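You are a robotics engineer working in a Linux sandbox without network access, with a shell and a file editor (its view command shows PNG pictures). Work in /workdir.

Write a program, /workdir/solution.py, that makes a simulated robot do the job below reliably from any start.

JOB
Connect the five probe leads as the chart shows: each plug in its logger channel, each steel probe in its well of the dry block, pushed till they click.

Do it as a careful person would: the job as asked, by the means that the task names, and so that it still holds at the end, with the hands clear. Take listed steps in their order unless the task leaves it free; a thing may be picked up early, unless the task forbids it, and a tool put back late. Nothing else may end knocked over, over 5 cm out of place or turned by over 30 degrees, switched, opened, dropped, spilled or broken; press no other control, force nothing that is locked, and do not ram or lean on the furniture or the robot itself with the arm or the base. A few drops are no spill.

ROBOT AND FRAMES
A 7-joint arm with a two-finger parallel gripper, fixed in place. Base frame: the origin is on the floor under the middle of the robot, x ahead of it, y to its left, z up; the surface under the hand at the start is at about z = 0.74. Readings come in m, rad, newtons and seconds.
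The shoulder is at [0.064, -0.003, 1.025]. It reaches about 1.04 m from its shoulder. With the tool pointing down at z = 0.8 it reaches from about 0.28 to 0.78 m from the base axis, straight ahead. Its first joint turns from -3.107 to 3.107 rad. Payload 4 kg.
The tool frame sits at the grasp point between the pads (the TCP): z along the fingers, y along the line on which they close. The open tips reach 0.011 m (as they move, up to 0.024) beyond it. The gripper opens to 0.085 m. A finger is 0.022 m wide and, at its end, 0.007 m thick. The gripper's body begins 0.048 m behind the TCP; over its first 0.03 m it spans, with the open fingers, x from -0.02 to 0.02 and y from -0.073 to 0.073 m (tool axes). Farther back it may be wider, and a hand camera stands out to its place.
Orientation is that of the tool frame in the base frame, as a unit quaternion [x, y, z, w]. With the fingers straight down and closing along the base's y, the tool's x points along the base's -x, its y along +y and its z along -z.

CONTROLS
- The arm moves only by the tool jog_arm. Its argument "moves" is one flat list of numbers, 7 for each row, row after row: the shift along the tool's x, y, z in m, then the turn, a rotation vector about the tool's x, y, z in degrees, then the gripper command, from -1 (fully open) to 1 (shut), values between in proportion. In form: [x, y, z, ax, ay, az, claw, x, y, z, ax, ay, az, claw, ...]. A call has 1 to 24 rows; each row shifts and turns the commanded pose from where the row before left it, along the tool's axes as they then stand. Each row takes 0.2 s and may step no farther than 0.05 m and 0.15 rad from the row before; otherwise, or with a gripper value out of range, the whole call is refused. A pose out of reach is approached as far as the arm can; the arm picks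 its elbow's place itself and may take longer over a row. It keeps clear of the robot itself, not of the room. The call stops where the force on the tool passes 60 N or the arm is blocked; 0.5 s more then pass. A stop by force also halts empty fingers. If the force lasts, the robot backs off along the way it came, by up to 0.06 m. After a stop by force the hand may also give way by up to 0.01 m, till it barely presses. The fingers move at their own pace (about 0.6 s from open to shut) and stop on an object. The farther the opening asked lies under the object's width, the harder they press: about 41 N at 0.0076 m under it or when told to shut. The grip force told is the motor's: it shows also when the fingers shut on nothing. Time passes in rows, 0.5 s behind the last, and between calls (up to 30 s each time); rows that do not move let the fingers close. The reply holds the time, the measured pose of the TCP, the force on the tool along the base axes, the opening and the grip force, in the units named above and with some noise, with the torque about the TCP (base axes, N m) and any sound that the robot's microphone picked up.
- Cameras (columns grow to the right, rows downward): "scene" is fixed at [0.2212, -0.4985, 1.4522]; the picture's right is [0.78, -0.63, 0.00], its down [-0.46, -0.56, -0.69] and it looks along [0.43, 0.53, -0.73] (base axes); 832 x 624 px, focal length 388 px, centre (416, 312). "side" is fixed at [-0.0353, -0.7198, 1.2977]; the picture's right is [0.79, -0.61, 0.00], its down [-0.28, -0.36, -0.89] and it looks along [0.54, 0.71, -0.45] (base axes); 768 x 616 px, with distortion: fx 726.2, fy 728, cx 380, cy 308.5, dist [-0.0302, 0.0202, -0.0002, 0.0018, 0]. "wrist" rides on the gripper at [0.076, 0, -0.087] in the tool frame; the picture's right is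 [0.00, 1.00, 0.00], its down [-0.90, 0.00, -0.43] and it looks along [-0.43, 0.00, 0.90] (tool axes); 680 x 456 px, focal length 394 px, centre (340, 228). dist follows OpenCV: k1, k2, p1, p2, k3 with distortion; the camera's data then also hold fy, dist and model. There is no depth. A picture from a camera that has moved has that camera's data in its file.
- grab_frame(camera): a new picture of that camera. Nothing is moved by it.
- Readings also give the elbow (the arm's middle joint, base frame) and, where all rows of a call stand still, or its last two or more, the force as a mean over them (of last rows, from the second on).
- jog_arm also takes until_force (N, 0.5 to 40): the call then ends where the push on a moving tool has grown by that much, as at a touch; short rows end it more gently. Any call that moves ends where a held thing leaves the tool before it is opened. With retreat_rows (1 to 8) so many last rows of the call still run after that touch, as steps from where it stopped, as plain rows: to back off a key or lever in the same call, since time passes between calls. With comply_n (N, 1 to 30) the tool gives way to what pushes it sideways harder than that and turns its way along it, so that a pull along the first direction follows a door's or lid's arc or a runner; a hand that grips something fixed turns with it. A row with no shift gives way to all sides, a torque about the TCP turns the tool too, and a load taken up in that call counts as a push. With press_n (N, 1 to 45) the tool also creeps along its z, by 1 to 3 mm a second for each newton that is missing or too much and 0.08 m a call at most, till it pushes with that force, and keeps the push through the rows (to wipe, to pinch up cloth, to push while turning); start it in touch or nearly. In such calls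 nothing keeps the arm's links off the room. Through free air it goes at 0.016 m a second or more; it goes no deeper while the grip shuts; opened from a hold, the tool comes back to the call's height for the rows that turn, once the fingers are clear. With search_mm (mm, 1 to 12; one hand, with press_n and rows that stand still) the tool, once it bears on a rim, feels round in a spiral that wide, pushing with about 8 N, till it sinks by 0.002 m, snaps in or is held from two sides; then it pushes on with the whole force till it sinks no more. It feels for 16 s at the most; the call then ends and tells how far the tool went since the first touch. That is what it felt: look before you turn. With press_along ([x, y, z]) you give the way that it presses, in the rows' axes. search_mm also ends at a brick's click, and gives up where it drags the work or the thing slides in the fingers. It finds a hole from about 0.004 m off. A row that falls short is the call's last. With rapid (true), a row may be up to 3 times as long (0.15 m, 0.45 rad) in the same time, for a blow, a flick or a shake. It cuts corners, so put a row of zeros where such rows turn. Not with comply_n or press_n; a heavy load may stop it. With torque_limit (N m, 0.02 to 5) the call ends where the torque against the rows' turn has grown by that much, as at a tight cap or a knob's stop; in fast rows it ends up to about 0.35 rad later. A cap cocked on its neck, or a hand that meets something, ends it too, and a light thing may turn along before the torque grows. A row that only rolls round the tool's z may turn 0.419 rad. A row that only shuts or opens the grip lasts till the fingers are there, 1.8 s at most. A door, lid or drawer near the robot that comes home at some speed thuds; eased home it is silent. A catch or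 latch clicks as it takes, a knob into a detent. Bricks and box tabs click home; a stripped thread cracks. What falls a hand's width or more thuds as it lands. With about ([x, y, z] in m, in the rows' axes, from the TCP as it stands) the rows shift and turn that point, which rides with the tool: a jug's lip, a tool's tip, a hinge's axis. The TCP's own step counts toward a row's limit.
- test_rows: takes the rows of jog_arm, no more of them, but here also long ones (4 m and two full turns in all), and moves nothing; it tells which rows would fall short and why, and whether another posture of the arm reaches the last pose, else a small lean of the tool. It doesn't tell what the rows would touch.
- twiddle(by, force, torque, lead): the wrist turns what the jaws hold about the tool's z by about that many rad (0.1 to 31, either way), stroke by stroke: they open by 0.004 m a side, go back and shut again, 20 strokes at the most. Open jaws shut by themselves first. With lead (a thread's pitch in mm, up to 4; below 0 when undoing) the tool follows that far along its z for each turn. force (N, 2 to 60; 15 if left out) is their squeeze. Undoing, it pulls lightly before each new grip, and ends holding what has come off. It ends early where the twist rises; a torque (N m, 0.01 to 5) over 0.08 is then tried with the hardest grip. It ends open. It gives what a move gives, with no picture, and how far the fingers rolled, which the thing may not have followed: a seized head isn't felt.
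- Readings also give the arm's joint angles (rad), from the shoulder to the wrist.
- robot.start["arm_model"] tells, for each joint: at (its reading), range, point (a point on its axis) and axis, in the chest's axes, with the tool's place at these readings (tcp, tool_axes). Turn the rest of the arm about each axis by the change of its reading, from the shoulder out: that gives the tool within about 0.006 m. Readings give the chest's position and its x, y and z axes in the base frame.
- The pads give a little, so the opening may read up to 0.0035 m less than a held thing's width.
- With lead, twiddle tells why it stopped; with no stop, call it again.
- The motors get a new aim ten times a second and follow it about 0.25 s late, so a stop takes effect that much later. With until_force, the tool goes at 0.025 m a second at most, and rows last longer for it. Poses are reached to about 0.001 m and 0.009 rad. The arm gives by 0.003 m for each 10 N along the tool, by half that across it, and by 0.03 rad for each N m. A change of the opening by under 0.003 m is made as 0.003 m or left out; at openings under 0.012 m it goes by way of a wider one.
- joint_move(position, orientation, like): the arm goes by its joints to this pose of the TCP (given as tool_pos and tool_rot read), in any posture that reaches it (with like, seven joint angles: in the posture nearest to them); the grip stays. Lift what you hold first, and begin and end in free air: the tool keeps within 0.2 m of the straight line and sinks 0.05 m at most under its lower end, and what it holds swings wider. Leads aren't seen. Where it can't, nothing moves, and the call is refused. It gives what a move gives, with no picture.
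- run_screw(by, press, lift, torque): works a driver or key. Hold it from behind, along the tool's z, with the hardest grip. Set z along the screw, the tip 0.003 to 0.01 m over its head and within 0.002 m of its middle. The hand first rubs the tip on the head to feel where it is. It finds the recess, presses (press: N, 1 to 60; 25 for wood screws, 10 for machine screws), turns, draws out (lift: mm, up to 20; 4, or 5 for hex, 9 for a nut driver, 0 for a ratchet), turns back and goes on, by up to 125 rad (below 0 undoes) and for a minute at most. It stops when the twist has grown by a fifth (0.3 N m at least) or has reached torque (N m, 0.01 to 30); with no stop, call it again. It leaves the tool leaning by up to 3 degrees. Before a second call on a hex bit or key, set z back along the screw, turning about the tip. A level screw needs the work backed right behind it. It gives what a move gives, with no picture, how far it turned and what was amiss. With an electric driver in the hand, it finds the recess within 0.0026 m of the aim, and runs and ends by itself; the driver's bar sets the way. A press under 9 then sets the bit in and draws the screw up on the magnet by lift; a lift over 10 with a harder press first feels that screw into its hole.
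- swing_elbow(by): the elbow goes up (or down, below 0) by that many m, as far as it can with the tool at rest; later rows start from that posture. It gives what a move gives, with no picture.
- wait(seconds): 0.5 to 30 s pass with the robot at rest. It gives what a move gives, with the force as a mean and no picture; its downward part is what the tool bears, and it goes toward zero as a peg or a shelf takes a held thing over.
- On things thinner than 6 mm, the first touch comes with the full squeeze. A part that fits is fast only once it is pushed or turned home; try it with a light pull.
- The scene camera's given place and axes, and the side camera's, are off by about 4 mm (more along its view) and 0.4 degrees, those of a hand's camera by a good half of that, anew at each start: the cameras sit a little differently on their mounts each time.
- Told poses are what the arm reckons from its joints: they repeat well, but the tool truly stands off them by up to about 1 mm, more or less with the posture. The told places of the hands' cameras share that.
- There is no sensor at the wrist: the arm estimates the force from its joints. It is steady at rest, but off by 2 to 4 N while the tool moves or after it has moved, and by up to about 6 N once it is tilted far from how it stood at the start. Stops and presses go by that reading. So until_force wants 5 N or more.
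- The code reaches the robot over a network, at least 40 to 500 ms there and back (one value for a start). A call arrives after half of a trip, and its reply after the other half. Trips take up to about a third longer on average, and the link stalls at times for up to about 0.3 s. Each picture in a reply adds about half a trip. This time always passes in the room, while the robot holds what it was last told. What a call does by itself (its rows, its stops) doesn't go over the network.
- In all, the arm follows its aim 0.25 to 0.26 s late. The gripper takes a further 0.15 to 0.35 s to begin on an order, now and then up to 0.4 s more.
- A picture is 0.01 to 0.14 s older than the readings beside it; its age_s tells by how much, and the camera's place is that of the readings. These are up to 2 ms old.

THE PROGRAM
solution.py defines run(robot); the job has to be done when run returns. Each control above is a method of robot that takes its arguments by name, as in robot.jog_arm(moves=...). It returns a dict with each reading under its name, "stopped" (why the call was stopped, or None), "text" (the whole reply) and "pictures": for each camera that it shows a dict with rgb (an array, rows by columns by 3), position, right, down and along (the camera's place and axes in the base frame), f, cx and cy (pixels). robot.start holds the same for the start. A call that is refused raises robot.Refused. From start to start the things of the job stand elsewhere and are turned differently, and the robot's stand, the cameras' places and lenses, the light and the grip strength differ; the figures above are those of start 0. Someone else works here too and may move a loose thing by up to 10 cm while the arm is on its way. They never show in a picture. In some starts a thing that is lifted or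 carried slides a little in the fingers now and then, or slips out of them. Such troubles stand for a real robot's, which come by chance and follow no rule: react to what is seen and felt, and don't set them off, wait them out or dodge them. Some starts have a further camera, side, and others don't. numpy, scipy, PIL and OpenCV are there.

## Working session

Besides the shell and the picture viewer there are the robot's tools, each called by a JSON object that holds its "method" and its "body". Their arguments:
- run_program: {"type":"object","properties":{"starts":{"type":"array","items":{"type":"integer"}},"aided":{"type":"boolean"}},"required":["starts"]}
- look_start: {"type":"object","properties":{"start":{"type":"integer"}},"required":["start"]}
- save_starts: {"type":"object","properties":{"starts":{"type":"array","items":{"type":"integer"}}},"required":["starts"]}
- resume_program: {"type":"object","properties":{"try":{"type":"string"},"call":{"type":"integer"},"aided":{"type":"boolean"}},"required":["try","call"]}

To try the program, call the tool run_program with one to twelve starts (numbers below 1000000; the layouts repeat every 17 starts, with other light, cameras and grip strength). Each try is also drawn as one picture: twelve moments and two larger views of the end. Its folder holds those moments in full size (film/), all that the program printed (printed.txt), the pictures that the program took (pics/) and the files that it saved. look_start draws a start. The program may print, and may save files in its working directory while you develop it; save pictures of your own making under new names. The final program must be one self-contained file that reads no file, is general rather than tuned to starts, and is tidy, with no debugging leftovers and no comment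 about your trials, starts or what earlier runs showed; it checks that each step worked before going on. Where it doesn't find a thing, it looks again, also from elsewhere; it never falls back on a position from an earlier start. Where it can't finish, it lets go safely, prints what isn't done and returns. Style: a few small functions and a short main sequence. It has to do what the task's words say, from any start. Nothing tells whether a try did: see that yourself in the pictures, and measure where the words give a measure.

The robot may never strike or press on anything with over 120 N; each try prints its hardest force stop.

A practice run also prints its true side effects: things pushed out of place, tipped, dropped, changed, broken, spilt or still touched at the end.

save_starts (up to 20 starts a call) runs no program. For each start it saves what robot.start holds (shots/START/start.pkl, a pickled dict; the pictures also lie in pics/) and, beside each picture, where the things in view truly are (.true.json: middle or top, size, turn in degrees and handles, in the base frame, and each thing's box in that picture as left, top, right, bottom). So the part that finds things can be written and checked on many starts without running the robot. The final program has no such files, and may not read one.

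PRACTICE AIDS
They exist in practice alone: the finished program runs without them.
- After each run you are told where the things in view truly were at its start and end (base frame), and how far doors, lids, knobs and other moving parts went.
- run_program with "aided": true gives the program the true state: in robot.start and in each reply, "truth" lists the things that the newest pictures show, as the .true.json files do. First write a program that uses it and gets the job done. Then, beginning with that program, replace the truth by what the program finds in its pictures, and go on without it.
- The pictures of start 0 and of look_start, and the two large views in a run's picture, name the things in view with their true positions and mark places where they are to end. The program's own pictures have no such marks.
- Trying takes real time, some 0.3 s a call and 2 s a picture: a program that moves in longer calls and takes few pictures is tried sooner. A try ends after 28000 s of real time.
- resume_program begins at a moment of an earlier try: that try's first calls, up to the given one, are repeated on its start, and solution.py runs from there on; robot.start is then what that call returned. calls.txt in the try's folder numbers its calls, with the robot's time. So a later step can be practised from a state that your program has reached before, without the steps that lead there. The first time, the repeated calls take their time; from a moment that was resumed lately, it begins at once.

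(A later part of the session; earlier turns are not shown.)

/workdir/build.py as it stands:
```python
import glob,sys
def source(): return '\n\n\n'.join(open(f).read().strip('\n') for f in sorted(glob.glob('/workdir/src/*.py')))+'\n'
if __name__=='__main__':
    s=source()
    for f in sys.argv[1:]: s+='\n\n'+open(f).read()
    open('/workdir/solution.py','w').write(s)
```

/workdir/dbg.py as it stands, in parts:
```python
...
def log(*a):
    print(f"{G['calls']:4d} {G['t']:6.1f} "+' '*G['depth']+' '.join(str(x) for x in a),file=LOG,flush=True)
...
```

{"method": "run_program", "body": {"starts": [4], "aided": true}}

```text
start 4: the program ran to its end; ended at 1773 s after 909 calls; force stops 0; side effects: none; picture: runs/016_start4/film.png
truly, at the start (base frame, m): red lead middle [0.494, 0.196, 0.743]; red plug middle [0.363, 0.193, 0.747], turned -80.0 degrees; red probe middle [0.355, 0.151, 0.747], turned -80.0 degrees; yellow lead middle [0.502, -0.364, 0.743]; yellow plug middle [0.371, -0.357, 0.747], turned -84.0 degrees; yellow probe middle [0.36, -0.399, 0.747], turned -84.0 degrees; green lead middle [0.602, 0.412, 0.743]; green plug middle [0.471, 0.405, 0.747], turned -78.0 degrees; green probe middle [0.464, 0.363, 0.747], turned -78.0 degrees; blue lead middle [0.656, -0.466, 0.743]; blue plug middle [0.528, -0.44, 0.747], turned -93.0 degrees; blue probe middle [0.511, -0.48, 0.747], turned -93.0 degrees; white lead middle [0.456, 0.345, 0.743]; white plug middle [0.33, 0.31, 0.747], turned -66.0 degrees; white probe middle [0.333, 0.268, 0.747], turned -66.0 degrees; probe logger middle [0.511, 0.057, 0.783], turned -83.0 degrees
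truly, at the end (base frame, m): red lead middle [0.359, -0.04, 0.77]; red plug middle [0.437, 0.128, 0.782], turned 98.0 degrees; red probe middle [0.35, -0.126, 0.748], turned 31.0 degrees; yellow lead middle [0.391, -0.026, 0.756]; yellow plug middle [0.441, 0.088, 0.782], turned 97.0 degrees; yellow probe middle [0.461, -0.092, 0.782], turned 80.0 degrees; green lead middle [0.369, -0.099, 0.768]; green plug middle [0.447, 0.048, 0.782], turned -82.0 degrees; green probe middle [0.434, -0.249, 0.782], turned 80.0 degrees; blue lead middle [0.337, -0.062, 0.757]; blue plug middle [0.451, 0.009, 0.782], turned 97.0 degrees; blue probe middle [0.454, -0.131, 0.782], turned 80.0 degrees; white lead middle [0.321, -0.107, 0.763]; white plug middle [0.455, -0.03, 0.782], turned -84.0 degrees; white probe middle [0.44, -0.21, 0.782], turned 80.0 degrees; probe logger middle [0.511, 0.057, 0.783], turned -83.0 degrees
yellow plug gap -0.2 t 129.4 call 72
yellow probe gap -0.3 t 237.2 call 129
Trying again: something is in the way in front of the socket.
blue plug gap -0.4 t 451.7 call 228
blue probe gap -0.4 t 559.0 call 286
green probe gap -0.6 t 685.0 call 348
green plug gap -0.7 t 764.4 call 393
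red plug gap -0.5 t 859.6 call 440
Trying again: no click was heard.
Trying again: no click was heard.
white probe gap 1.7 t 1237.0 call 626
white plug gap 0.8 t 1330.1 call 672
Trying again: an end of the red lead is not where it was seen.
Trying again: an end of the red lead is not where it was seen.
Trying again: an end of the red lead is not where it was seen.
Trying again: an end of the red lead is not where it was seen.
Trying again: an end of the red lead is not where it was seen.
Trying again: an end of the red lead is not where it was seen.
Trying again: an end of the red lead is not where it was seen.
Trying again: an end of the red lead is not where it was seen.
Not connected: red probe.
calls 909 pics 234 t 1772.5 real 2767 cpu 57
```

View /workdir/runs/016_start4/film.png

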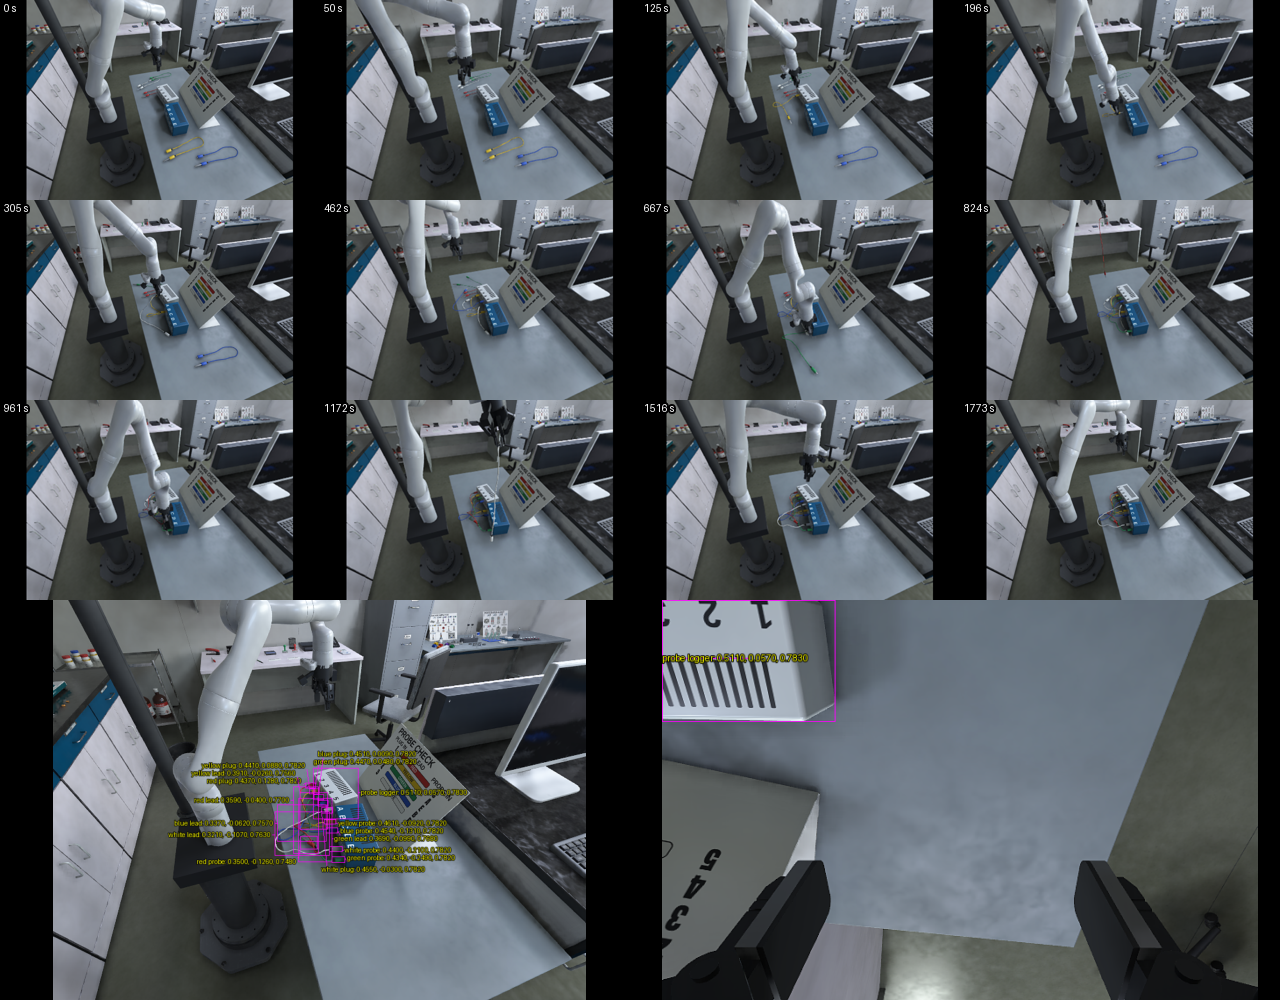

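```bash
cd /workdir; ls runs/016_start4 | head -50; head -150 runs/016_start4/log.txt | cut -c1-230
```

```text
calls.txt
film
film.png
log.txt
pics
printed.txt
solution.py
state_0037.pkl
state_0084.pkl
state_0141.pkl
state_0188.pkl
state_0240.pkl
state_0298.pkl
state_0360.pkl
state_0405.pkl
state_0452.pkl
state_0514.pkl
state_0579.pkl
state_0638.pkl
state_0684.pkl
state_0706.pkl
state_0723.pkl
state_0747.pkl
state_0771.pkl
state_0795.pkl
state_0819.pkl
state_0843.pkl
state_0860.pkl
state_0884.pkl
views.pkl
   1    1.5 . SWIVEL [-0.442, 0.384, -1.115, 1.358, 0.346, 1.602, 2.508] [0.4451, 0.1168, 1.1205]
   2    4.9 find_boxes [ ]
   4    7.5  view 1 P([0.1984 0.3112 1.1201] y0.70 t0.00 r0.00) q3,7 -0.679 2.627
   6   10.4  view 2 P([0.3671 0.1477 1.1199] y-0.00 t-0.00 r0.00) q3,7 -0.34 2.67
   8   13.1  view 3 P([ 0.3898 -0.0836  1.1212] y-0.70 t0.00 r-0.00) q3,7 0.002 2.691
   8   13.1  find_box [  probe [ 0.4316 -0.0973  0.782 ]]
  10   15.2   view 4 P([ 0.3642 -0.0798  0.999 ] y-0.56 t0.10 r0.00) q3,7 -0.012 2.8
  10   15.2   find_socket_row -> B(probe [ 0.4336 -0.1813] -4.71)
  12   18.3   view 5 P([ 0.3839 -0.1771  0.9009] y-0.80 t0.10 r-0.00) q3,7 0.187 2.864
  12   18.3  find_box [  plug [0.452  0.0419 0.782 ]]
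  15   23.8   view 6 P([0.383  0.0353 1.0009] y-0.20 t0.10 r0.00) q3,7 -0.129 2.789
  15   23.8   find_socket_row -> B(plug [0.463  0.0479] 7.30)
  17   25.8   view 7 P([0.4132 0.0412 0.9003] y-0.18 t0.10 r-0.00) q3,7 -0.131 2.723
  20   30.9  view 8 P([ 0.4328 -0.1777  0.9899] y-0.74 t-0.01 r-0.00) q3,7 0.157 2.902
  23   35.2  view 9 P([0.4612 0.0508 0.9886] y-0.18 t0.00 r-0.00) q3,7 -0.133 2.793
  23   35.2  [B(probe [ 0.4326 -0.177 ] -4.44) B(plug [0.4605 0.0505] 6.82)] Lens(mount=array([ 0.001 ,  0.0024,  0.0033, -0.0003,  0.001 ,  0.    ]), table_colour=array([102.4844, 112.595 , 124.5952], dtype=float32))
  23   35.2 study_chart [ ]
  26   38.9  view 10 P([0.4653 0.0048 1.07  ] y-0.25 t0.61 r-0.00) q3,7 -0.171 2.463
  26   38.9  read_chart -> [Chart(foot=array([ 0.6401, -0.0691,  0.746 ]), yaw=np.float64(-0.10955862509726493)) {('red', 'plug'): 0, ('red', 'probe'): 2, ('yellow', 'plug'): 1, ('yellow', 'probe'): 0, ('green', 'plug'): 2, ('gree
  26   38.9 survey [ ]
  29   43.5  view 11 P([0.5148 0.2944 1.0501] y0.15 t0.00 r0.00) q3,7 -0.323 2.602
  31   46.0  view 12 P([0.336  0.2569 1.0498] y0.32 t0.00 r-0.00) q3,7 -0.45 2.621
  33   49.5  view 13 P([ 0.3348 -0.0515  1.0505] y-0.62 t-0.00 r0.00) q3,7 0.003 2.712
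  35   53.3  view 14 P([ 0.3663 -0.3713  1.0513] y-1.30 t-0.00 r-0.01) q3,7 0.358 2.847
  37   56.6  view 15 P([ 0.5432 -0.3978  1.0511] y-1.11 t0.01 r0.00) q3,7 0.288 2.801
  37   56.6 find_front_edge -> [[ 0.2666 -0.0677  0.74  ] -0.0142]
  37   56.6 choose [  {'red': 0, 'yellow': 0, 'green': 0, 'blue': 0, 'white': 0}]
  37   56.6  loose_ends -> [E(red [0.3706 0.1534] y3.32 q1872 pin[0.096]) E(red [0.3638 0.1931] y3.31 q867 pin[0.003])]
  37   56.6  loose_ends -> [E(yellow [ 0.373  -0.3971] y3.22 q1622 pin[0.105 0.065]) E(yellow [ 0.3694 -0.3578] y3.24 q749 pin[0.002])]
  37   56.6  loose_ends -> [E(green [0.4714 0.4047] y3.35 q1517 pin[0.003 0.005]) E(green [0.4796 0.3659] y3.36 q1516 pin[0.106 0.241])]
  37   56.6  loose_ends -> [E(blue [ 0.5261 -0.4408] y3.08 q1537 pin[0.003 0.004]) E(blue [ 0.5246 -0.4806] y3.09 q1465 pin[0.077 0.149])]
  37   56.6  loose_ends -> [E(white [0.3315 0.3099] y3.62 q841 pin[0.003]) E(white [0.3482 0.2738] y3.57 q787 pin[0.196])]
  37   56.6 choose -> [G(E(yellow [ 0.3694 -0.3578] y3.24 q749 pin[0.002]) P([ 0.3771 -0.357   0.7663] y-3.04 t0.14 r0.00) direct=True c0.00) [ 0.373  -0.3971  0.747 ]]
  37   56.6 connect [  G(E(yellow [ 0.3694 -0.3578] y3.24 q749 pin[0.002]) P([ 0.3771 -0.357   0.7663] y-3.04 t0.14 r0.00) direct=True c0.00) [ 0.373  -0.3971  0.747 ]]
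  37   56.6  pick_up [  G(E(yellow [ 0.3694 -0.3578] y3.24 q749 pin[0.002]) P([ 0.3771 -0.357   0.7663] y-3.04 t0.14 r0.00) direct=True c0.00)]
  38   62.0   look_closely [  G(E(yellow [ 0.3694 -0.3578] y3.24 q749 pin[0.002]) P([ 0.3771 -0.357   0.7663] y-3.04 t0.14 r0.00) direct=True c0.00)]
  40   67.0    view 16 P([ 0.3771 -0.3566  0.8757] y-3.04 t0.14 r0.00) q3,7 0.723 1.237
  40   67.0   look_closely -> G(E(yellow [ 0.3704 -0.3578] y3.25 q1455 pin[0.002 0.005 0.005 0.005]) P([ 0.3781 -0.3569  0.7663] y-3.03 t0.14 r0.00) direct=True c0.00)
  49   81.1   view 17 P([ 0.3786 -0.3569  0.786 ] y-3.02 t0.14 r-0.00) q3,7 0.635 1.292
  49   81.1   TRUE front-est (tool mm) [ 0.8 -0.6 -0.4] dyaw 0.2
  49   81.1  pick_up -> H(yellow plug [-0.0195  0.      0.0223])
  49   81.1  carry_hanging [  H(yellow plug [-0.0195  0.      0.0223]) [ 0.373  -0.3971  0.747 ] P([0.3938 0.0828 0.9163] y0.12 t0.14 r0.00)]
  49   81.1   landing_spot -> [ 0.3474 -0.1053  0.74  ]
  55  102.9  seat [  H(yellow plug [-0.0195  0.      0.0223])]
  56  102.9   scene 18 seat
  56  102.9   aim [  H(yellow plug [-0.0195  0.      0.0223])]
  57  102.9    view 19 P([0.3912 0.0849 0.9176] y0.12 t0.14 r0.01) q3,7 0.012 2.991
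  57  102.9   aim -> [0.4559 0.0899 0.782 ]
  59  110.5   enter [ P([0.4336 0.0872 0.8013] y0.12 t0.14 r0.00) 0.0100]
  60  110.5    view 20 P([0.4089 0.0844 0.8012] y0.12 t0.14 r-0.00) q3,7 -0.138 2.686
  60  110.5    TRUE front-est (tool mm) [ 1.3 -0.1 -0.3] dyaw 0.0
  61  112.0    . [-15.8  -0.1   0. ] F [-0.8 -0.2  1.1] M [ 0.01 -0.17 -0.1 ] op 0.0144 {} []
  62  114.0    . [-6.1  0.3 -0.4] F [-3.3  1.8  0.5] M [-0.01 -0.1  -0.03] op 0.0144 {'until_force': 6} []
  62  114.0   push_home [ P([0.4336 0.0872 0.8013] y0.12 t0.14 r0.00)]
  63  115.4    . [-4.8  0.5 -0.3] F [-6.3  2.1  1.7] M [-0.15  0.02 -0.06] op 0.0144 {} []
  64  116.8    . [-3.4  0.5 -0.2] F [-8.   1.6  2.4] M [-0.19  0.    0.07] op 0.0144 {} []
  65  118.3    . [-2.1  0.5  0. ] F [-11.7   1.4   3.8] M [-0.27  0.02  0.01] op 0.0144 {} []
  66  119.7    . [ 1.7  0.4 -0.2] F [-9.7  2.6  3. ] M [-0.14  0.05  0.11] op 0.0144 {} ['heard: snap']
  69  124.8  check_box [  plug]
  72  129.4   view 21 P([0.4617 0.0499 0.9897] y-0.18 t-0.00 r0.00) q3,7 -0.279 2.756
  72  129.4   follow_box -> B(plug [0.4607 0.0504] 6.83)
  72  129.4  seating_gap [  yellow plug]
  72  129.4   gap -0.00016035358851725803
  72  129.4  seating_gap -> -0.0002
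  72  129.4 survey [ ]
  76  135.5  view 22 P([0.5143 0.2955 1.0484] y0.15 t0.00 r-0.01) q3,7 -0.408 2.562
  78  139.0  view 23 P([0.3367 0.2572 1.052 ] y0.33 t-0.00 r0.00) q3,7 -0.511 2.616
  80  142.5  view 24 P([ 0.3331 -0.0526  1.0497] y-0.62 t-0.00 r-0.00) q3,7 -0.049 2.717
  82  146.0  view 25 P([ 0.366  -0.3711  1.05  ] y-1.30 t0.00 r0.00) q3,7 0.267 2.817
  84  148.6  view 26 P([ 0.5433 -0.3971  1.0493] y-1.10 t-0.01 r-0.00) q3,7 0.209 2.782
  84  148.6 choose [  {'red': 0, 'yellow': 0, 'green': 0, 'blue': 0, 'white': 0}]
  84  148.6  loose_ends -> [E(red [0.3706 0.1531] y3.32 q1846 pin[0.088]) E(red [0.3637 0.193 ] y3.32 q856 pin[0.004])]
  84  148.6  loose_ends -> [E(yellow [ 0.3202 -0.0901] y4.88 q745 pin[0.342])]
  84  148.6  loose_ends -> [E(green [0.4716 0.4048] y3.35 q1524 pin[0.004 0.006]) E(green [0.4796 0.3659] y3.36 q1483 pin[0.127 0.247])]
  84  148.6  loose_ends -> [E(blue [ 0.5264 -0.4406] y3.11 q2044 pin[0.004 0.006]) E(blue [ 0.5246 -0.4805] y3.10 q1452 pin[0.065 0.154])]
  84  148.6  loose_ends -> [E(white [0.3314 0.31  ] y3.60 q843 pin[0.004]) E(white [0.3479 0.2736] y3.60 q789 pin[0.171])]
  84  148.6 choose -> [G(E(yellow [ 0.3202 -0.0901] y4.88 q745 pin[0.342]) P([ 0.3189 -0.0824  0.7663] y-1.41 t0.14 r0.00) direct=True c0.00) [ 0.3202 -0.0901  0.747 ]]
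  84  148.6 connect [  G(E(yellow [ 0.3202 -0.0901] y4.88 q745 pin[0.342]) P([ 0.3189 -0.0824  0.7663] y-1.41 t0.14 r0.00) direct=True c0.00) [ 0.3202 -0.0901  0.747 ]]
  84  148.6  pick_up [  G(E(yellow [ 0.3202 -0.0901] y4.88 q745 pin[0.342]) P([ 0.3189 -0.0824  0.7663] y-1.41 t0.14 r0.00) direct=True c0.00)]
  85  153.8   look_closely [  G(E(yellow [ 0.3202 -0.0901] y4.88 q745 pin[0.342]) P([ 0.3189 -0.0824  0.7663] y-1.41 t0.14 r0.00) direct=True c0.00)]
  87  158.7    view 27 P([ 0.32   -0.0835  0.8744] y-1.41 t0.14 r0.00) q3,7 0.04 1.714
  87  158.7   look_closely -> G(E(yellow [ 0.3206 -0.0896] y4.83 q1491 pin[0.342 0.308 0.308 0.308]) P([ 0.3197 -0.082   0.7663] y-1.45 t0.14 r0.00) direct=True c0.00)
  96  172.8   view 28 P([ 0.319  -0.0819  0.7873] y-1.45 t0.14 r-0.00) q3,7 0.157 1.496
  96  172.8   TRUE front-est (tool mm) [ 1.1 -0.5 -0.5] dyaw 0.3
  96  172.8  pick_up -> H(yellow probe [-0.0202  0.      0.0227])
  96  172.8  carry_tethered [ [0.4559 0.0902 0.782 ] P([ 0.3757 -0.0924  0.9166] y-6.36 t0.14 r0.00)]
  98  184.5  seat [  H(yellow probe [-0.0202  0.      0.0227])]
  99  184.5   scene 29 seat
  99  184.5   aim [  H(yellow probe [-0.0202  0.      0.0227])]
 100  184.5    view 30 P([ 0.3747 -0.093   0.9163] y-6.36 t0.15 r0.00) q3,7 0.185 -2.789
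 100  184.5   aim -> [ 0.4383 -0.0979  0.782 ]
 102  192.1   enter [ P([ 0.4151 -0.0961  0.8016] y-6.36 t0.14 r0.00) 0.0400]
 103  192.1    view 31 P([ 0.3612 -0.0925  0.8024] y-6.36 t0.14 r-0.00) q3,7 0.042 -2.569
 103  192.1    TRUE front-est (tool mm) [ 0.4  0.2 -0.3] dyaw 0.3
 104  193.8    . [-46.4  -0.1  -0.5] F [-0.6 -1.   0.2] M [ 0.16 -0.09 -0.12] op 0.0144 {} []
 105  196.0    . [-34.5  -0.2   0.4] F [-0.9  0.4 -0.7] M [-0.17 -0.01  0.02] op 0.0144 {'until_force': 6} []
 105  196.0   push_home [ P([ 0.4151 -0.0961  0.8016] y-6.36 t0.14 r0.00)]
 106  197.3    . [-31.   -0.   -0.1] F [ 0.2 -0.5 -0.3] M [ 0.12 -0.04 -0.03] op 0.0144 {} []
 107  198.8    . [-28.7  -0.2   0.1] F [0.  0.9 0.2] M [ 0.01 -0.09  0.02] op 0.0144 {} []
 108  200.2    . [-25.7   0.    0. ] F [-0.6 -0.4  0. ] M [-0.03 -0.12 -0.06] op 0.0144 {} []
 109  201.6    . [-23.1  -0.1   0. ] F [-2.5  0.8  0.4] M [-0.13 -0.04 -0.06] op 0.0144 {} []
 110  203.0    . [-21.9   0.1   0.3] F [-5.   0.   1.3] M [-0.12 -0.05 -0.11] op 0.0144 {} []
 111  204.4    . [-18.6   0.1   0.2] F [-4.6  0.2  1.1] M [-0.07  0.08 -0.06] op 0.0144 {} []
 112  205.9    . [-16.4   0.1   0.2] F [-5.1  0.5  1. ] M [-0.13  0.13 -0.15] op 0.0144 {} []
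 113  207.3    . [-15.1   0.1   0.4] F [-8.9 -0.4  2.3] M [-0.13  0.08 -0.1 ] op 0.0144 {} []
 114  208.7    . [-14.2   0.1   0. ] F [-11.8  -0.2   1.9] M [-0.05  0.15 -0.05] op 0.0144 {} []
 115  210.1    . [-13.6   0.4   0.1] F [-15.5  -0.4   2.7] M [-0.16  0.11 -0.08] op 0.0144 {} []
 116  211.5    . [-12.8   0.6  -1. ] F [-18.1  -0.3   2.6] M [-0.11  0.16 -0.02] op 0.0144 {} []
 117  212.9    . [-12.    0.7  -0.8] F [-22.4  -1.3   3.8] M [-0.19  0.25 -0.1 ] op 0.0144 {} []
 118  214.4    . [-6.8  0.6 -0.9] F [-17.6  -1.2   2.3] M [ 0.02  0.46 -0.05] op 0.0144 {} []
 119  215.8    . [-4.3  0.5 -0.9] F [-18.1  -1.2   3. ] M [-0.02  0.63 -0.1 ] op 0.0144 {} []
 120  217.3    . [-1.4  0.4 -1.2] F [-17.8  -1.    2.8] M [ 0.03  0.64 -0.07] op 0.0144 {} []
 121  218.7    . [ 1.2  0.6 -0.8] F [-18.2  -0.9   3.1] M [ 0.09  0.62 -0.01] op 0.0144 {} []
 122  220.1    . [ 3.9  0.4 -1. ] F [-19.2  -1.1   3.4] M [ 0.1   0.6  -0.12] op 0.0144 {} ['heard: snap']
 125  225.2  check_box [  probe]
 129  237.2   view 32 P([ 0.4337 -0.1776  0.99  ] y-0.74 t-0.01 r0.00) q3,7 -0.354 2.733
 129  237.2   follow_box -> B(probe [ 0.4328 -0.1766] -4.59)
 129  237.2  seating_gap [  yellow probe]
 129  237.2   gap -0.0003030293768540997
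 129  237.2  seating_gap -> -0.0003
 129  237.2 survey [ ]
 133  243.6  view 33 P([ 0.5415 -0.3988  1.0486] y-1.11 t-0.01 r-0.00) q3,7 -0.202 2.676
 135  246.2  view 34 P([ 0.3659 -0.3704  1.0492] y-1.30 t0.00 r0.00) q3,7 -0.206 2.651
 137  249.9  view 35 P([ 0.3356 -0.0514  1.0501] y-0.62 t-0.00 r0.00) q3,7 -0.48 2.749
 138  253.4  . SWIVEL [0.021, 0.3, -0.956, 1.628, 0.253, 1.347, 2.45] [0.3362, 0.257, 1.0496]
 139  253.4  view 36 P([0.3362 0.257  1.0496] y0.32 t-0.00 r-0.00) q3,7 -0.956 2.45
 141  255.9  view 37 P([0.5152 0.2948 1.0503] y0.16 t-0.00 r0.00) q3,7 -0.778 2.433
 141  255.9 choose [  {'red': 0, 'yellow': 0, 'green': 0, 'blue': 0, 'white': 0}]
 141  255.9  loose_ends -> [E(red [0.3706 0.1532] y3.31 q1850 pin[0.12]) E(red [0.3641 0.1932] y3.32 q867 pin[0.003])]
 141  255.9  loose_ends -> [E(green [0.4719 0.4053] y3.34 q1519 pin[0.006 0.007]) E(green [0.48   0.3664] y3.36 q1484 pin[0.102 0.23 ])]
 141  255.9  loose_ends -> [E(blue [ 0.5266 -0.4407] y3.10 q1516 pin[0.002 0.003]) E(blue [ 0.5248 -0.4806] y3.10 q1458 pin[0.086 0.145])]
 141  255.9  loose_ends -> [E(white [0.3315 0.3101] y3.60 q846 pin[0.004]) E(white [0.348  0.2736] y3.62 q788 pin[0.19])]
 141  255.9 choose -> [G(E(white [0.348  0.2736] y3.62 q788 pin[0.19]) P([0.3549 0.2771 0.7663] y-2.66 t0.14 r0.00) direct=True c0.00) [0.3315 0.3101 0.747 ]]
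 141  255.9 connect [  G(E(white [0.348  0.2736] y3.62 q788 pin[0.19]) P([0.3549 0.2771 0.7663] y-2.66 t0.14 r0.00) direct=True c0.00) [0.3315 0.3101 0.747 ]]
 141  255.9  pick_up [  G(E(white [0.348  0.2736] y3.62 q788 pin[0.19]) P([0.3549 0.2771 0.7663] y-2.66 t0.14 r0.00) direct=True c0.00)]
 142  260.3   look_closely [  G(E(white [0.348  0.2736] y3.62 q788 pin[0.19]) P([0.3549 0.2771 0.7663] y-2.66 t0.14 r0.00) direct=True c0.00)]
 145  267.4    view 38 P([0.3549 0.2768 0.8762] y-2.67 t0.14 r0.00) q3,7 -0.194 -0.335
 145  267.4   look_closely -> G(E(white [0.3465 0.2737] y3.59 q1605 pin[0.19  0.028 0.028 0.028]) P([0.3535 0.277  0.7663] y-2.69 t0.14 r0.00) direct=True c0.00)
 153  280.1   view 39 P([0.353  0.2772 0.7865] y-2.70 t0.14 r-0.00) q3,7 -0.164 -0.368
 153  280.1   TRUE front-est (tool mm) [  3.5 -39.8  19.9] dyaw -1.6
 153  280.1  pick_up -> H(white plug [-0.0193  0.      0.0224])
 153  280.1  carry_hanging [  H(white plug [-0.0193  0.      0.0224]) [0.3315 0.3101 0.747 ] P([ 0.4083 -0.0364  0.9164] y-6.16 t0.14 r0.00)]
 153  280.1   landing_spot -> [ 0.352 -0.335  0.74 ]
 159  304.2   . jog_arm [0.4087, -0.0355, 0.9172] [0.7, 0.1, 0.6] ['heard: thud']
 159  304.2  seat [  H(white plug [-0.0193  0.      0.0224])]
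 160  304.2   scene 40 seat
 160  304.2   aim [  H(white plug [-0.0193  0.      0.0224])]
 161  304.2    view 41 P([ 0.4087 -0.0355  0.9172] y-6.16 t0.14 r0.00) q3,7 0.358 -2.717
 161  304.2   aim -> [ 0.4698 -0.0295  0.782 ]
 163  310.9   . jog_arm [0.4239, -0.0356, 0.8336] [-0.3, 0.0, 0.5] ["stopped in row 10: the force on the tool changed by as much as was asked; the commanded pose now lies on the row's line, as far along as the tool got"]
```

```bash
cd /workdir && cat > lg.sh <<'E'
# lg.sh run from to : compact log
awk -v a=${2:-0} -v b=${3:-99999} '$1>=a && $1<=b' $1/log.txt | grep -v -E "loose_ends|survey \[|choose \[|connect \[|pick_up \[|look_closely \[|seat \[|aim \[|check_box \[|seating_gap|push_home \[|follow_box" | sed -E 's/ +/ /g; s/stopped in row ([0-9]+): the force on the tool changed.*/UNTIL row \1/' | cut -c1-${W:-170}
E
sh lg.sh runs/016_start4 164 730 | grep -v -E "^ ?[0-9]+ [0-9.]+ (view|\. \[)" | cut -c1-170 | head -150
```

```text
 164 311.9 !! seat something is in the way in front of the socket
 164 311.9 set_down [ H(white plug [-0.0193 0. 0.0224])]
 166 323.3 . SWIVEL [-0.681, 0.356, -1.216, 2.258, 0.616, 0.712, 2.306] [0.3546, 0.0849, 0.9005]
 169 330.8 !! connect something is in the way in front of the socket
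 171 334.9 . SWIVEL [-1.246, 0.36, -1.918, 1.922, 0.435, 1.244, 2.478] [0.3528, 0.0855, 1.0505]
 172 336.9 . SWIVEL [-0.656, 0.569, -1.22, 1.681, 0.555, 1.297, 2.292] [0.4613, 0.0502, 0.9898]
 179 347.3 . SWIVEL [-0.867, 0.941, -0.857, 0.513, 0.689, 1.827, 2.51] [0.5433, -0.3973, 1.0501]
 183 353.5 . SWIVEL [-1.791, 0.188, -1.773, 1.866, 0.192, 1.316, 2.485] [0.3361, -0.0513, 1.0524]
 185 357.0 . SWIVEL [-0.141, 0.429, -1.283, 1.621, 0.415, 1.403, 2.276] [0.3366, 0.2574, 1.0513]
 188 359.5 choose -> [G(E(blue [ 0.5267 -0.4406] y3.08 q1513 pin[0.002 0.003]) P([ 0.5344 -0.4411 0.7663] y-3.20 t0.14 r0.00) direct=True c0.00) [ 0.5246 -0.4805 0.747 ]]
 192 373.6 look_closely -> G(E(blue [ 0.5273 -0.4412] y3.09 q1545 pin[0.002 0.003 0.003 0.003 0.003]) P([ 0.535 -0.4416 0.7663] y-3.19 t0.14 r0.00) direct=True c0.00)
 201 387.5 TRUE front-est (tool mm) [ 0.9 -0.8 0.2] dyaw 0.3
 201 387.5 pick_up -> H(blue plug [-0.0204 0. 0.022 ])
 201 387.5 carry_hanging [ H(blue plug [-0.0204 0. 0.022 ]) [ 0.5246 -0.4805 0.747 ] P([0.4027 0.0037 0.9159] y-6.16 t0.14 r0.00)]
 201 387.5 landing_spot -> [0.351 0.2553 0.74 ]
 209 415.1 scene 51 seat
 210 415.1 aim -> [0.4653 0.0104 0.782 ]
 212 422.6 enter [ P([0.4422 0.0077 0.8009] y-6.16 t0.14 r0.00) 0.0100]
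 213 422.6 TRUE front-est (tool mm) [ 1.2 0.1 -1.5] dyaw 0.6
 228 451.7 gap -0.0004288838974720004
 240 471.7 choose -> [G(E(blue [0.3705 0.2238] y0.84 q829 pin[0.41]) P([0.3653 0.2181 0.7663] y-5.44 t0.14 r0.00) direct=True c0.00) [0.3705 0.2238 0.747 ]]
 244 485.6 look_closely -> G(E(blue [0.3707 0.2237] y0.84 q1562 pin[0.41 0.344 0.344 0.344]) P([0.3656 0.218 0.7663] y-5.44 t0.14 r0.00) direct=True c0.00)
 253 499.1 TRUE front-est (tool mm) [1.9 0.4 0.2] dyaw 0.3
 253 499.1 pick_up -> H(blue probe [-0.0202 0. 0.0215])
 253 499.1 carry_tethered [ [0.4653 0.0109 0.782 ] P([ 0.3737 -0.1318 0.9155] y-6.36 t0.14 r0.00)]
 254 505.4 . SWIVEL [0.857, 0.002, 1.335, 1.946, -0.065, 1.072, -2.716] [0.3772, -0.1327, 1.0237]
 256 507.1 scene 62 seat
 257 507.1 aim -> [ 0.4348 -0.1373 0.782 ]
 259 514.5 enter [ P([ 0.4118 -0.1355 0.8005] y-6.36 t0.14 r0.00) 0.0400]
 260 514.5 TRUE front-est (tool mm) [ 1.3 0.6 -0.7] dyaw -0.1
 286 559.0 gap -0.00043988886742668066
 298 577.8 choose -> [G(E(green [0.3258 0.33 ] y2.72 q866 pin[0.06]) P([0.3328 0.3268 0.7663] y-3.57 t0.14 r0.00) direct=True c0.00) [0.4407 0.4264 0.747 ]]
 302 590.4 look_closely -> G(E(green [0.3258 0.3301] y2.71 q1614 pin[0.06 0.045 0.045 0.045]) P([0.3328 0.3268 0.7663] y-3.57 t0.14 r0.00) direct=True c0.00)
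 311 604.3 TRUE front-est (tool mm) [-0.4 0.2 -0.1] dyaw -0.1
 311 604.3 pick_up -> H(green probe [-0.0201 -0. 0.0225])
 311 604.3 carry_hanging [ H(green probe [-0.0201 -0. 0.0225]) [0.4407 0.4264 0.747 ] P([ 0.3634 -0.2513 0.9164] y-6.36 t0.14 r0.00)]
 311 604.3 landing_spot -> [ 0.3648 -0.4847 0.74 ]
 319 632.3 scene 73 seat
 320 632.3 aim -> [ 0.4252 -0.2573 0.782 ]
 322 639.8 enter [ P([ 0.4021 -0.2555 0.8014] y-6.36 t0.14 r0.00) 0.0400]
 323 639.8 TRUE front-est (tool mm) [-1.4 0.1 -0.7] dyaw 0.6
 348 685.0 gap -0.0005967446447946224
 360 703.8 choose -> [G(E(green [ 0.3586 -0.4602] y5.18 q2275 pin[0.003 0.004]) P([ 0.3551 -0.4533 0.7663] y-1.10 t0.14 r0.00) direct=True c0.00) [ 0.3586 -0.4602 0.747 ]
 364 715.3 look_closely -> G(E(green [ 0.3596 -0.4611] y5.15 q1508 pin[0.003 0.004 0.005 0.005 0.005]) P([ 0.3563 -0.4542 0.7663] y-1.13 t0.14 r0.00) direct=True c0.00)
 373 728.8 TRUE front-est (tool mm) [31.1 -0. -3.9] dyaw 179.9
 373 728.8 pick_up -> H(green plug [-0.0199 0. 0.0226])
 373 728.8 carry_tethered [ [ 0.4265 -0.2567 0.782 ] P([0.3982 0.0432 0.9167] y0.12 t0.14 r0.00)]
 374 735.0 . SWIVEL [-1.58, 0.234, -1.585, 1.888, 0.278, 1.133, 2.89] [0.3879, -0.0658, 1.0358]
 375 737.7 . SWIVEL [-0.815, 0.426, -1.23, 2.143, 0.623, 0.806, 2.478] [0.3965, 0.0442, 0.9149]
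 376 737.7 scene 84 seat
 377 737.7 aim -> [0.4609 0.0506 0.782 ]
 379 745.1 enter [ P([0.4383 0.0479 0.8017] y0.12 t0.14 r0.00) 0.0100]
 380 745.1 TRUE front-est (tool mm) [30.4 -0. -5.1] dyaw 180.0
 393 764.4 gap -0.0007095960131542148
 400 776.8 . SWIVEL [-1.789, 0.18, -1.758, 1.873, 0.18, 1.307, 2.501] [0.3356, -0.0508, 1.0494]
 402 780.5 . SWIVEL [-1.412, 0.581, -0.963, 1.292, 0.471, 1.497, 2.337] [0.367, -0.3705, 1.0507]
 405 783.0 choose -> [G(E(red [0.3645 0.1894] y3.34 q859 pin[0.004]) P([0.3721 0.1909 0.7663] y-2.95 t0.14 r0.00) direct=True c0.00) [0.3708 0.1533 0.747 ]]
 409 794.5 look_closely -> G(E(red [0.3644 0.1893] y3.34 q1482 pin[0.004 0.004 0.004 0.004]) P([0.372 0.1908 0.7663] y-2.95 t0.14 r0.00) direct=True c0.00)
 415 805.8 TRUE front-est (tool mm) [-0.9 0. 0.2] dyaw -0.2
 415 805.8 pick_up -> H(red plug [-0.0198 -0. 0.0226])
 415 805.8 carry_hanging [ H(red plug [-0.0198 -0. 0.0226]) [0.3708 0.1533 0.747 ] P([0.3891 0.1227 0.9166] y0.12 t0.14 r0.00)]
 415 805.8 landing_spot -> [0.3689 0.3354 0.74 ]
 422 832.5 scene 95 seat
 425 834.5 aim -> [0.4512 0.1302 0.782 ]
 427 841.4 enter [ P([0.4286 0.1275 0.8016] y0.12 t0.14 r0.00) 0.0100]
 428 841.4 TRUE front-est (tool mm) [0.9 0.4 0. ] dyaw 0.1
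 440 859.6 gap -0.000460500170987142
 452 877.9 choose -> [G(E(red [0.3416 0.3082] y1.46 q757 pin[0.338]) P([0.3408 0.3005 0.7663] y-4.82 t0.14 r0.00) direct=True c0.00) [0.3416 0.3082 0.747 ]]
 456 890.6 look_closely -> G(E(red [0.3422 0.3075] y1.48 q1434 pin[0.338 0.23 0.23 0.23 ]) P([0.3416 0.2998 0.7663] y-4.80 t0.14 r0.00) direct=True c0.00)
 463 902.7 TRUE front-est (tool mm) [-0.2 0.2 -0.6] dyaw -179.9
 463 902.7 pick_up -> H(red probe [-0.0199 0. 0.022 ])
 463 902.7 carry_tethered [ [0.4513 0.1303 0.782 ] P([ 0.3702 -0.172 0.9161] y-6.36 t0.14 r0.00)]
 466 911.4 scene 107 seat
 469 913.5 aim -> [ 0.4319 -0.1775 0.782 ]
 471 920.4 enter [ P([ 0.4092 -0.1758 0.8011] y-6.36 t0.14 r0.00) 0.0400]
 472 920.4 TRUE front-est (tool mm) [ 0. 0.1 -1.4] dyaw 179.6
 490 962.4 !! push_home no click was heard
 491 965.9 !! seat no click was heard
 491 965.9 set_down [ H(red probe [-0.0199 0. 0.022 ])]
 493 973.1 . jog_arm [0.3397, -0.1654, 0.7781] [1.1, -1.1, 6.3] ["UNTIL row 11
 494 975.0 !! connect no click was heard
 496 978.4 . SWIVEL [0.436, -0.115, 0.949, 1.927, 0.04, 1.147, -2.723] [0.3395, -0.1647, 1.0484]
 514 1014.1 choose -> [G(E(red [ 0.3487 -0.1632] y5.68 q670 pin[0.367]) P([ 0.3424 -0.1589 0.7663] y-0.60 t0.14 r0.00) direct=True c0.00) [ 0.3487 -0.1632 0.747 ]]
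 517 1023.2 look_closely -> G(E(red [ 0.3494 -0.1628] y5.76 q1397 pin[0.367 0.575 0.575 0.575]) P([ 0.3427 -0.159 0.7663] y-0.52 t0.14 r0.00) direct=True c0.00)
 525 1035.9 TRUE front-est (tool mm) [ 1.3 0.1 -11. ] dyaw -169.3
 525 1035.9 pick_up -> H(red probe [-0.0199 -0. 0.0229])
 525 1035.9 carry_tethered [ [0.4512 0.1297 0.782 ] P([ 0.3819 -0.1625 0.9169] y-6.43 t0.14 r0.00)]
 529 1048.6 scene 120 seat
 532 1050.7 aim -> [ 0.4434 -0.1726 0.782 ]
 534 1058.4 enter [ P([ 0.4208 -0.1692 0.8019] y-6.43 t0.14 r0.00) 0.0400]
 535 1058.4 TRUE front-est (tool mm) [ 1.5 0.6 -11.4] dyaw -168.4
 555 1087.3 !! push_home no click was heard
 556 1090.7 !! seat no click was heard
 556 1090.7 set_down [ H(red probe [-0.0199 -0. 0.0229])]
 558 1098.3 . jog_arm [0.3421, -0.169, 0.7773] [1.5, -0.5, 5.7] ["UNTIL row 10
 559 1100.4 !! connect no click was heard
 579 1139.3 choose -> [G(E(white [0.3555 0.0962] y0.84 q1554 pin[0.471 0.423]) P([0.3504 0.0904 0.7663] y-5.44 t0.14 r0.00) direct=True c0.00) [ 0.4035 -0.2445 0.747 ]]
 583 1154.2 look_closely -> G(E(white [0.3562 0.0958] y0.84 q1345 pin[0.471 0.423 0.412 0.412 0.412]) P([0.351 0.09 0.7663] y-5.45 t0.14 r0.00) direct=True c0.00)
 590 1166.3 TRUE front-est (tool mm) [ 0.5 0.1 -1. ] dyaw -0.0
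 590 1166.3 pick_up -> H(white probe [-0.0201 -0. 0.0232])
 590 1166.3 carry_hanging [ H(white probe [-0.0201 -0. 0.0232]) [ 0.4035 -0.2445 0.747 ] P([ 0.3757 -0.2025 0.9171] y-6.43 t0.14 r0.00)]
 590 1166.3 landing_spot -> [ 0.3656 -0.4896 0.74 ]
 591 1172.2 . SWIVEL [-0.052, 0.223, 0.84, 0.874, -0.41, 1.881, -1.595] [0.4461, -0.1993, 1.2989]
 596 1185.5 scene 133 seat
 599 1187.6 aim -> [ 0.4371 -0.2123 0.782 ]
 601 1194.6 enter [ P([ 0.4142 -0.2088 0.8021] y-6.43 t0.14 r0.00) 0.0400]
 602 1194.6 TRUE front-est (tool mm) [ 1.1 0.2 -1.2] dyaw -3.4
 626 1237.0 gap 0.0016820769738014503
 638 1257.4 choose -> [G(E(white [ 0.3614 -0.5117] y4.90 q1975 pin[0.002 0.002]) P([ 0.36 -0.5041 0.7663] y-1.39 t0.14 r0.00) direct=True c0.00) [ 0.3614 -0.5117 0.747 ]]
 642 1269.1 look_closely -> G(E(white [ 0.3631 -0.5119] y4.90 q1274 pin[0.002 0.002 0.002 0.002 0.002]) P([ 0.3616 -0.5043 0.7663] y-1.38 t0.14 r0.00) direct=True c0.00)
 648 1280.0 TRUE front-est (tool mm) [31.2 -0.2 -5.3] dyaw -179.8
 648 1280.0 pick_up -> H(white plug [-0.0199 -0. 0.022 ])
 648 1280.0 carry_tethered [ [ 0.4386 -0.2119 0.782 ] P([ 0.4079 -0.0364 0.9161] y-6.16 t0.14 r0.00)]
 651 1291.4 scene 145 seat
 654 1293.4 aim -> [ 0.4697 -0.0298 0.782 ]
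 656 1300.5 enter [ P([ 0.4471 -0.0325 0.8011] y-6.16 t0.14 r0.00) 0.0100]
 657 1300.5 TRUE front-est (tool mm) [31.7 0.7 -4.7] dyaw -179.8
 672 1330.1 gap 0.00076600647980281
 684 1349.0 choose -> [G(E(red [ 0.3588 -0.1419] y5.02 q272 pin[]) P([ 0.3565 -0.1345 0.7663] y-1.26 t0.14 r0.00) direct=True c0.00) [ 0.3588 -0.1419 0.747 ]]
 687 1355.7 !! look_closely an end of the red lead is not where it was seen
 687 1355.7 !! pick_up an end of the red lead is not where it was seen
 687 1355.7 !! connect an end of the red lead is not where it was seen
 723 1412.1 choose -> [G(E(red [ 0.3567 -0.1392] y2.15 q353 pin[]) P([ 0.3597 -0.1467 0.7678] y-4.13 t0.14 r-0.08) direct=True c0.79) [ 0.3567 -0.1392 0.747 ]]
 727 1423.4 !! look_closely an end of the red lead is not where it was seen
 727 1423.4 !! pick_up an end of the red lead is not where it was seen
 727 1423.4 !! connect an end of the red lead is not where it was seen
```

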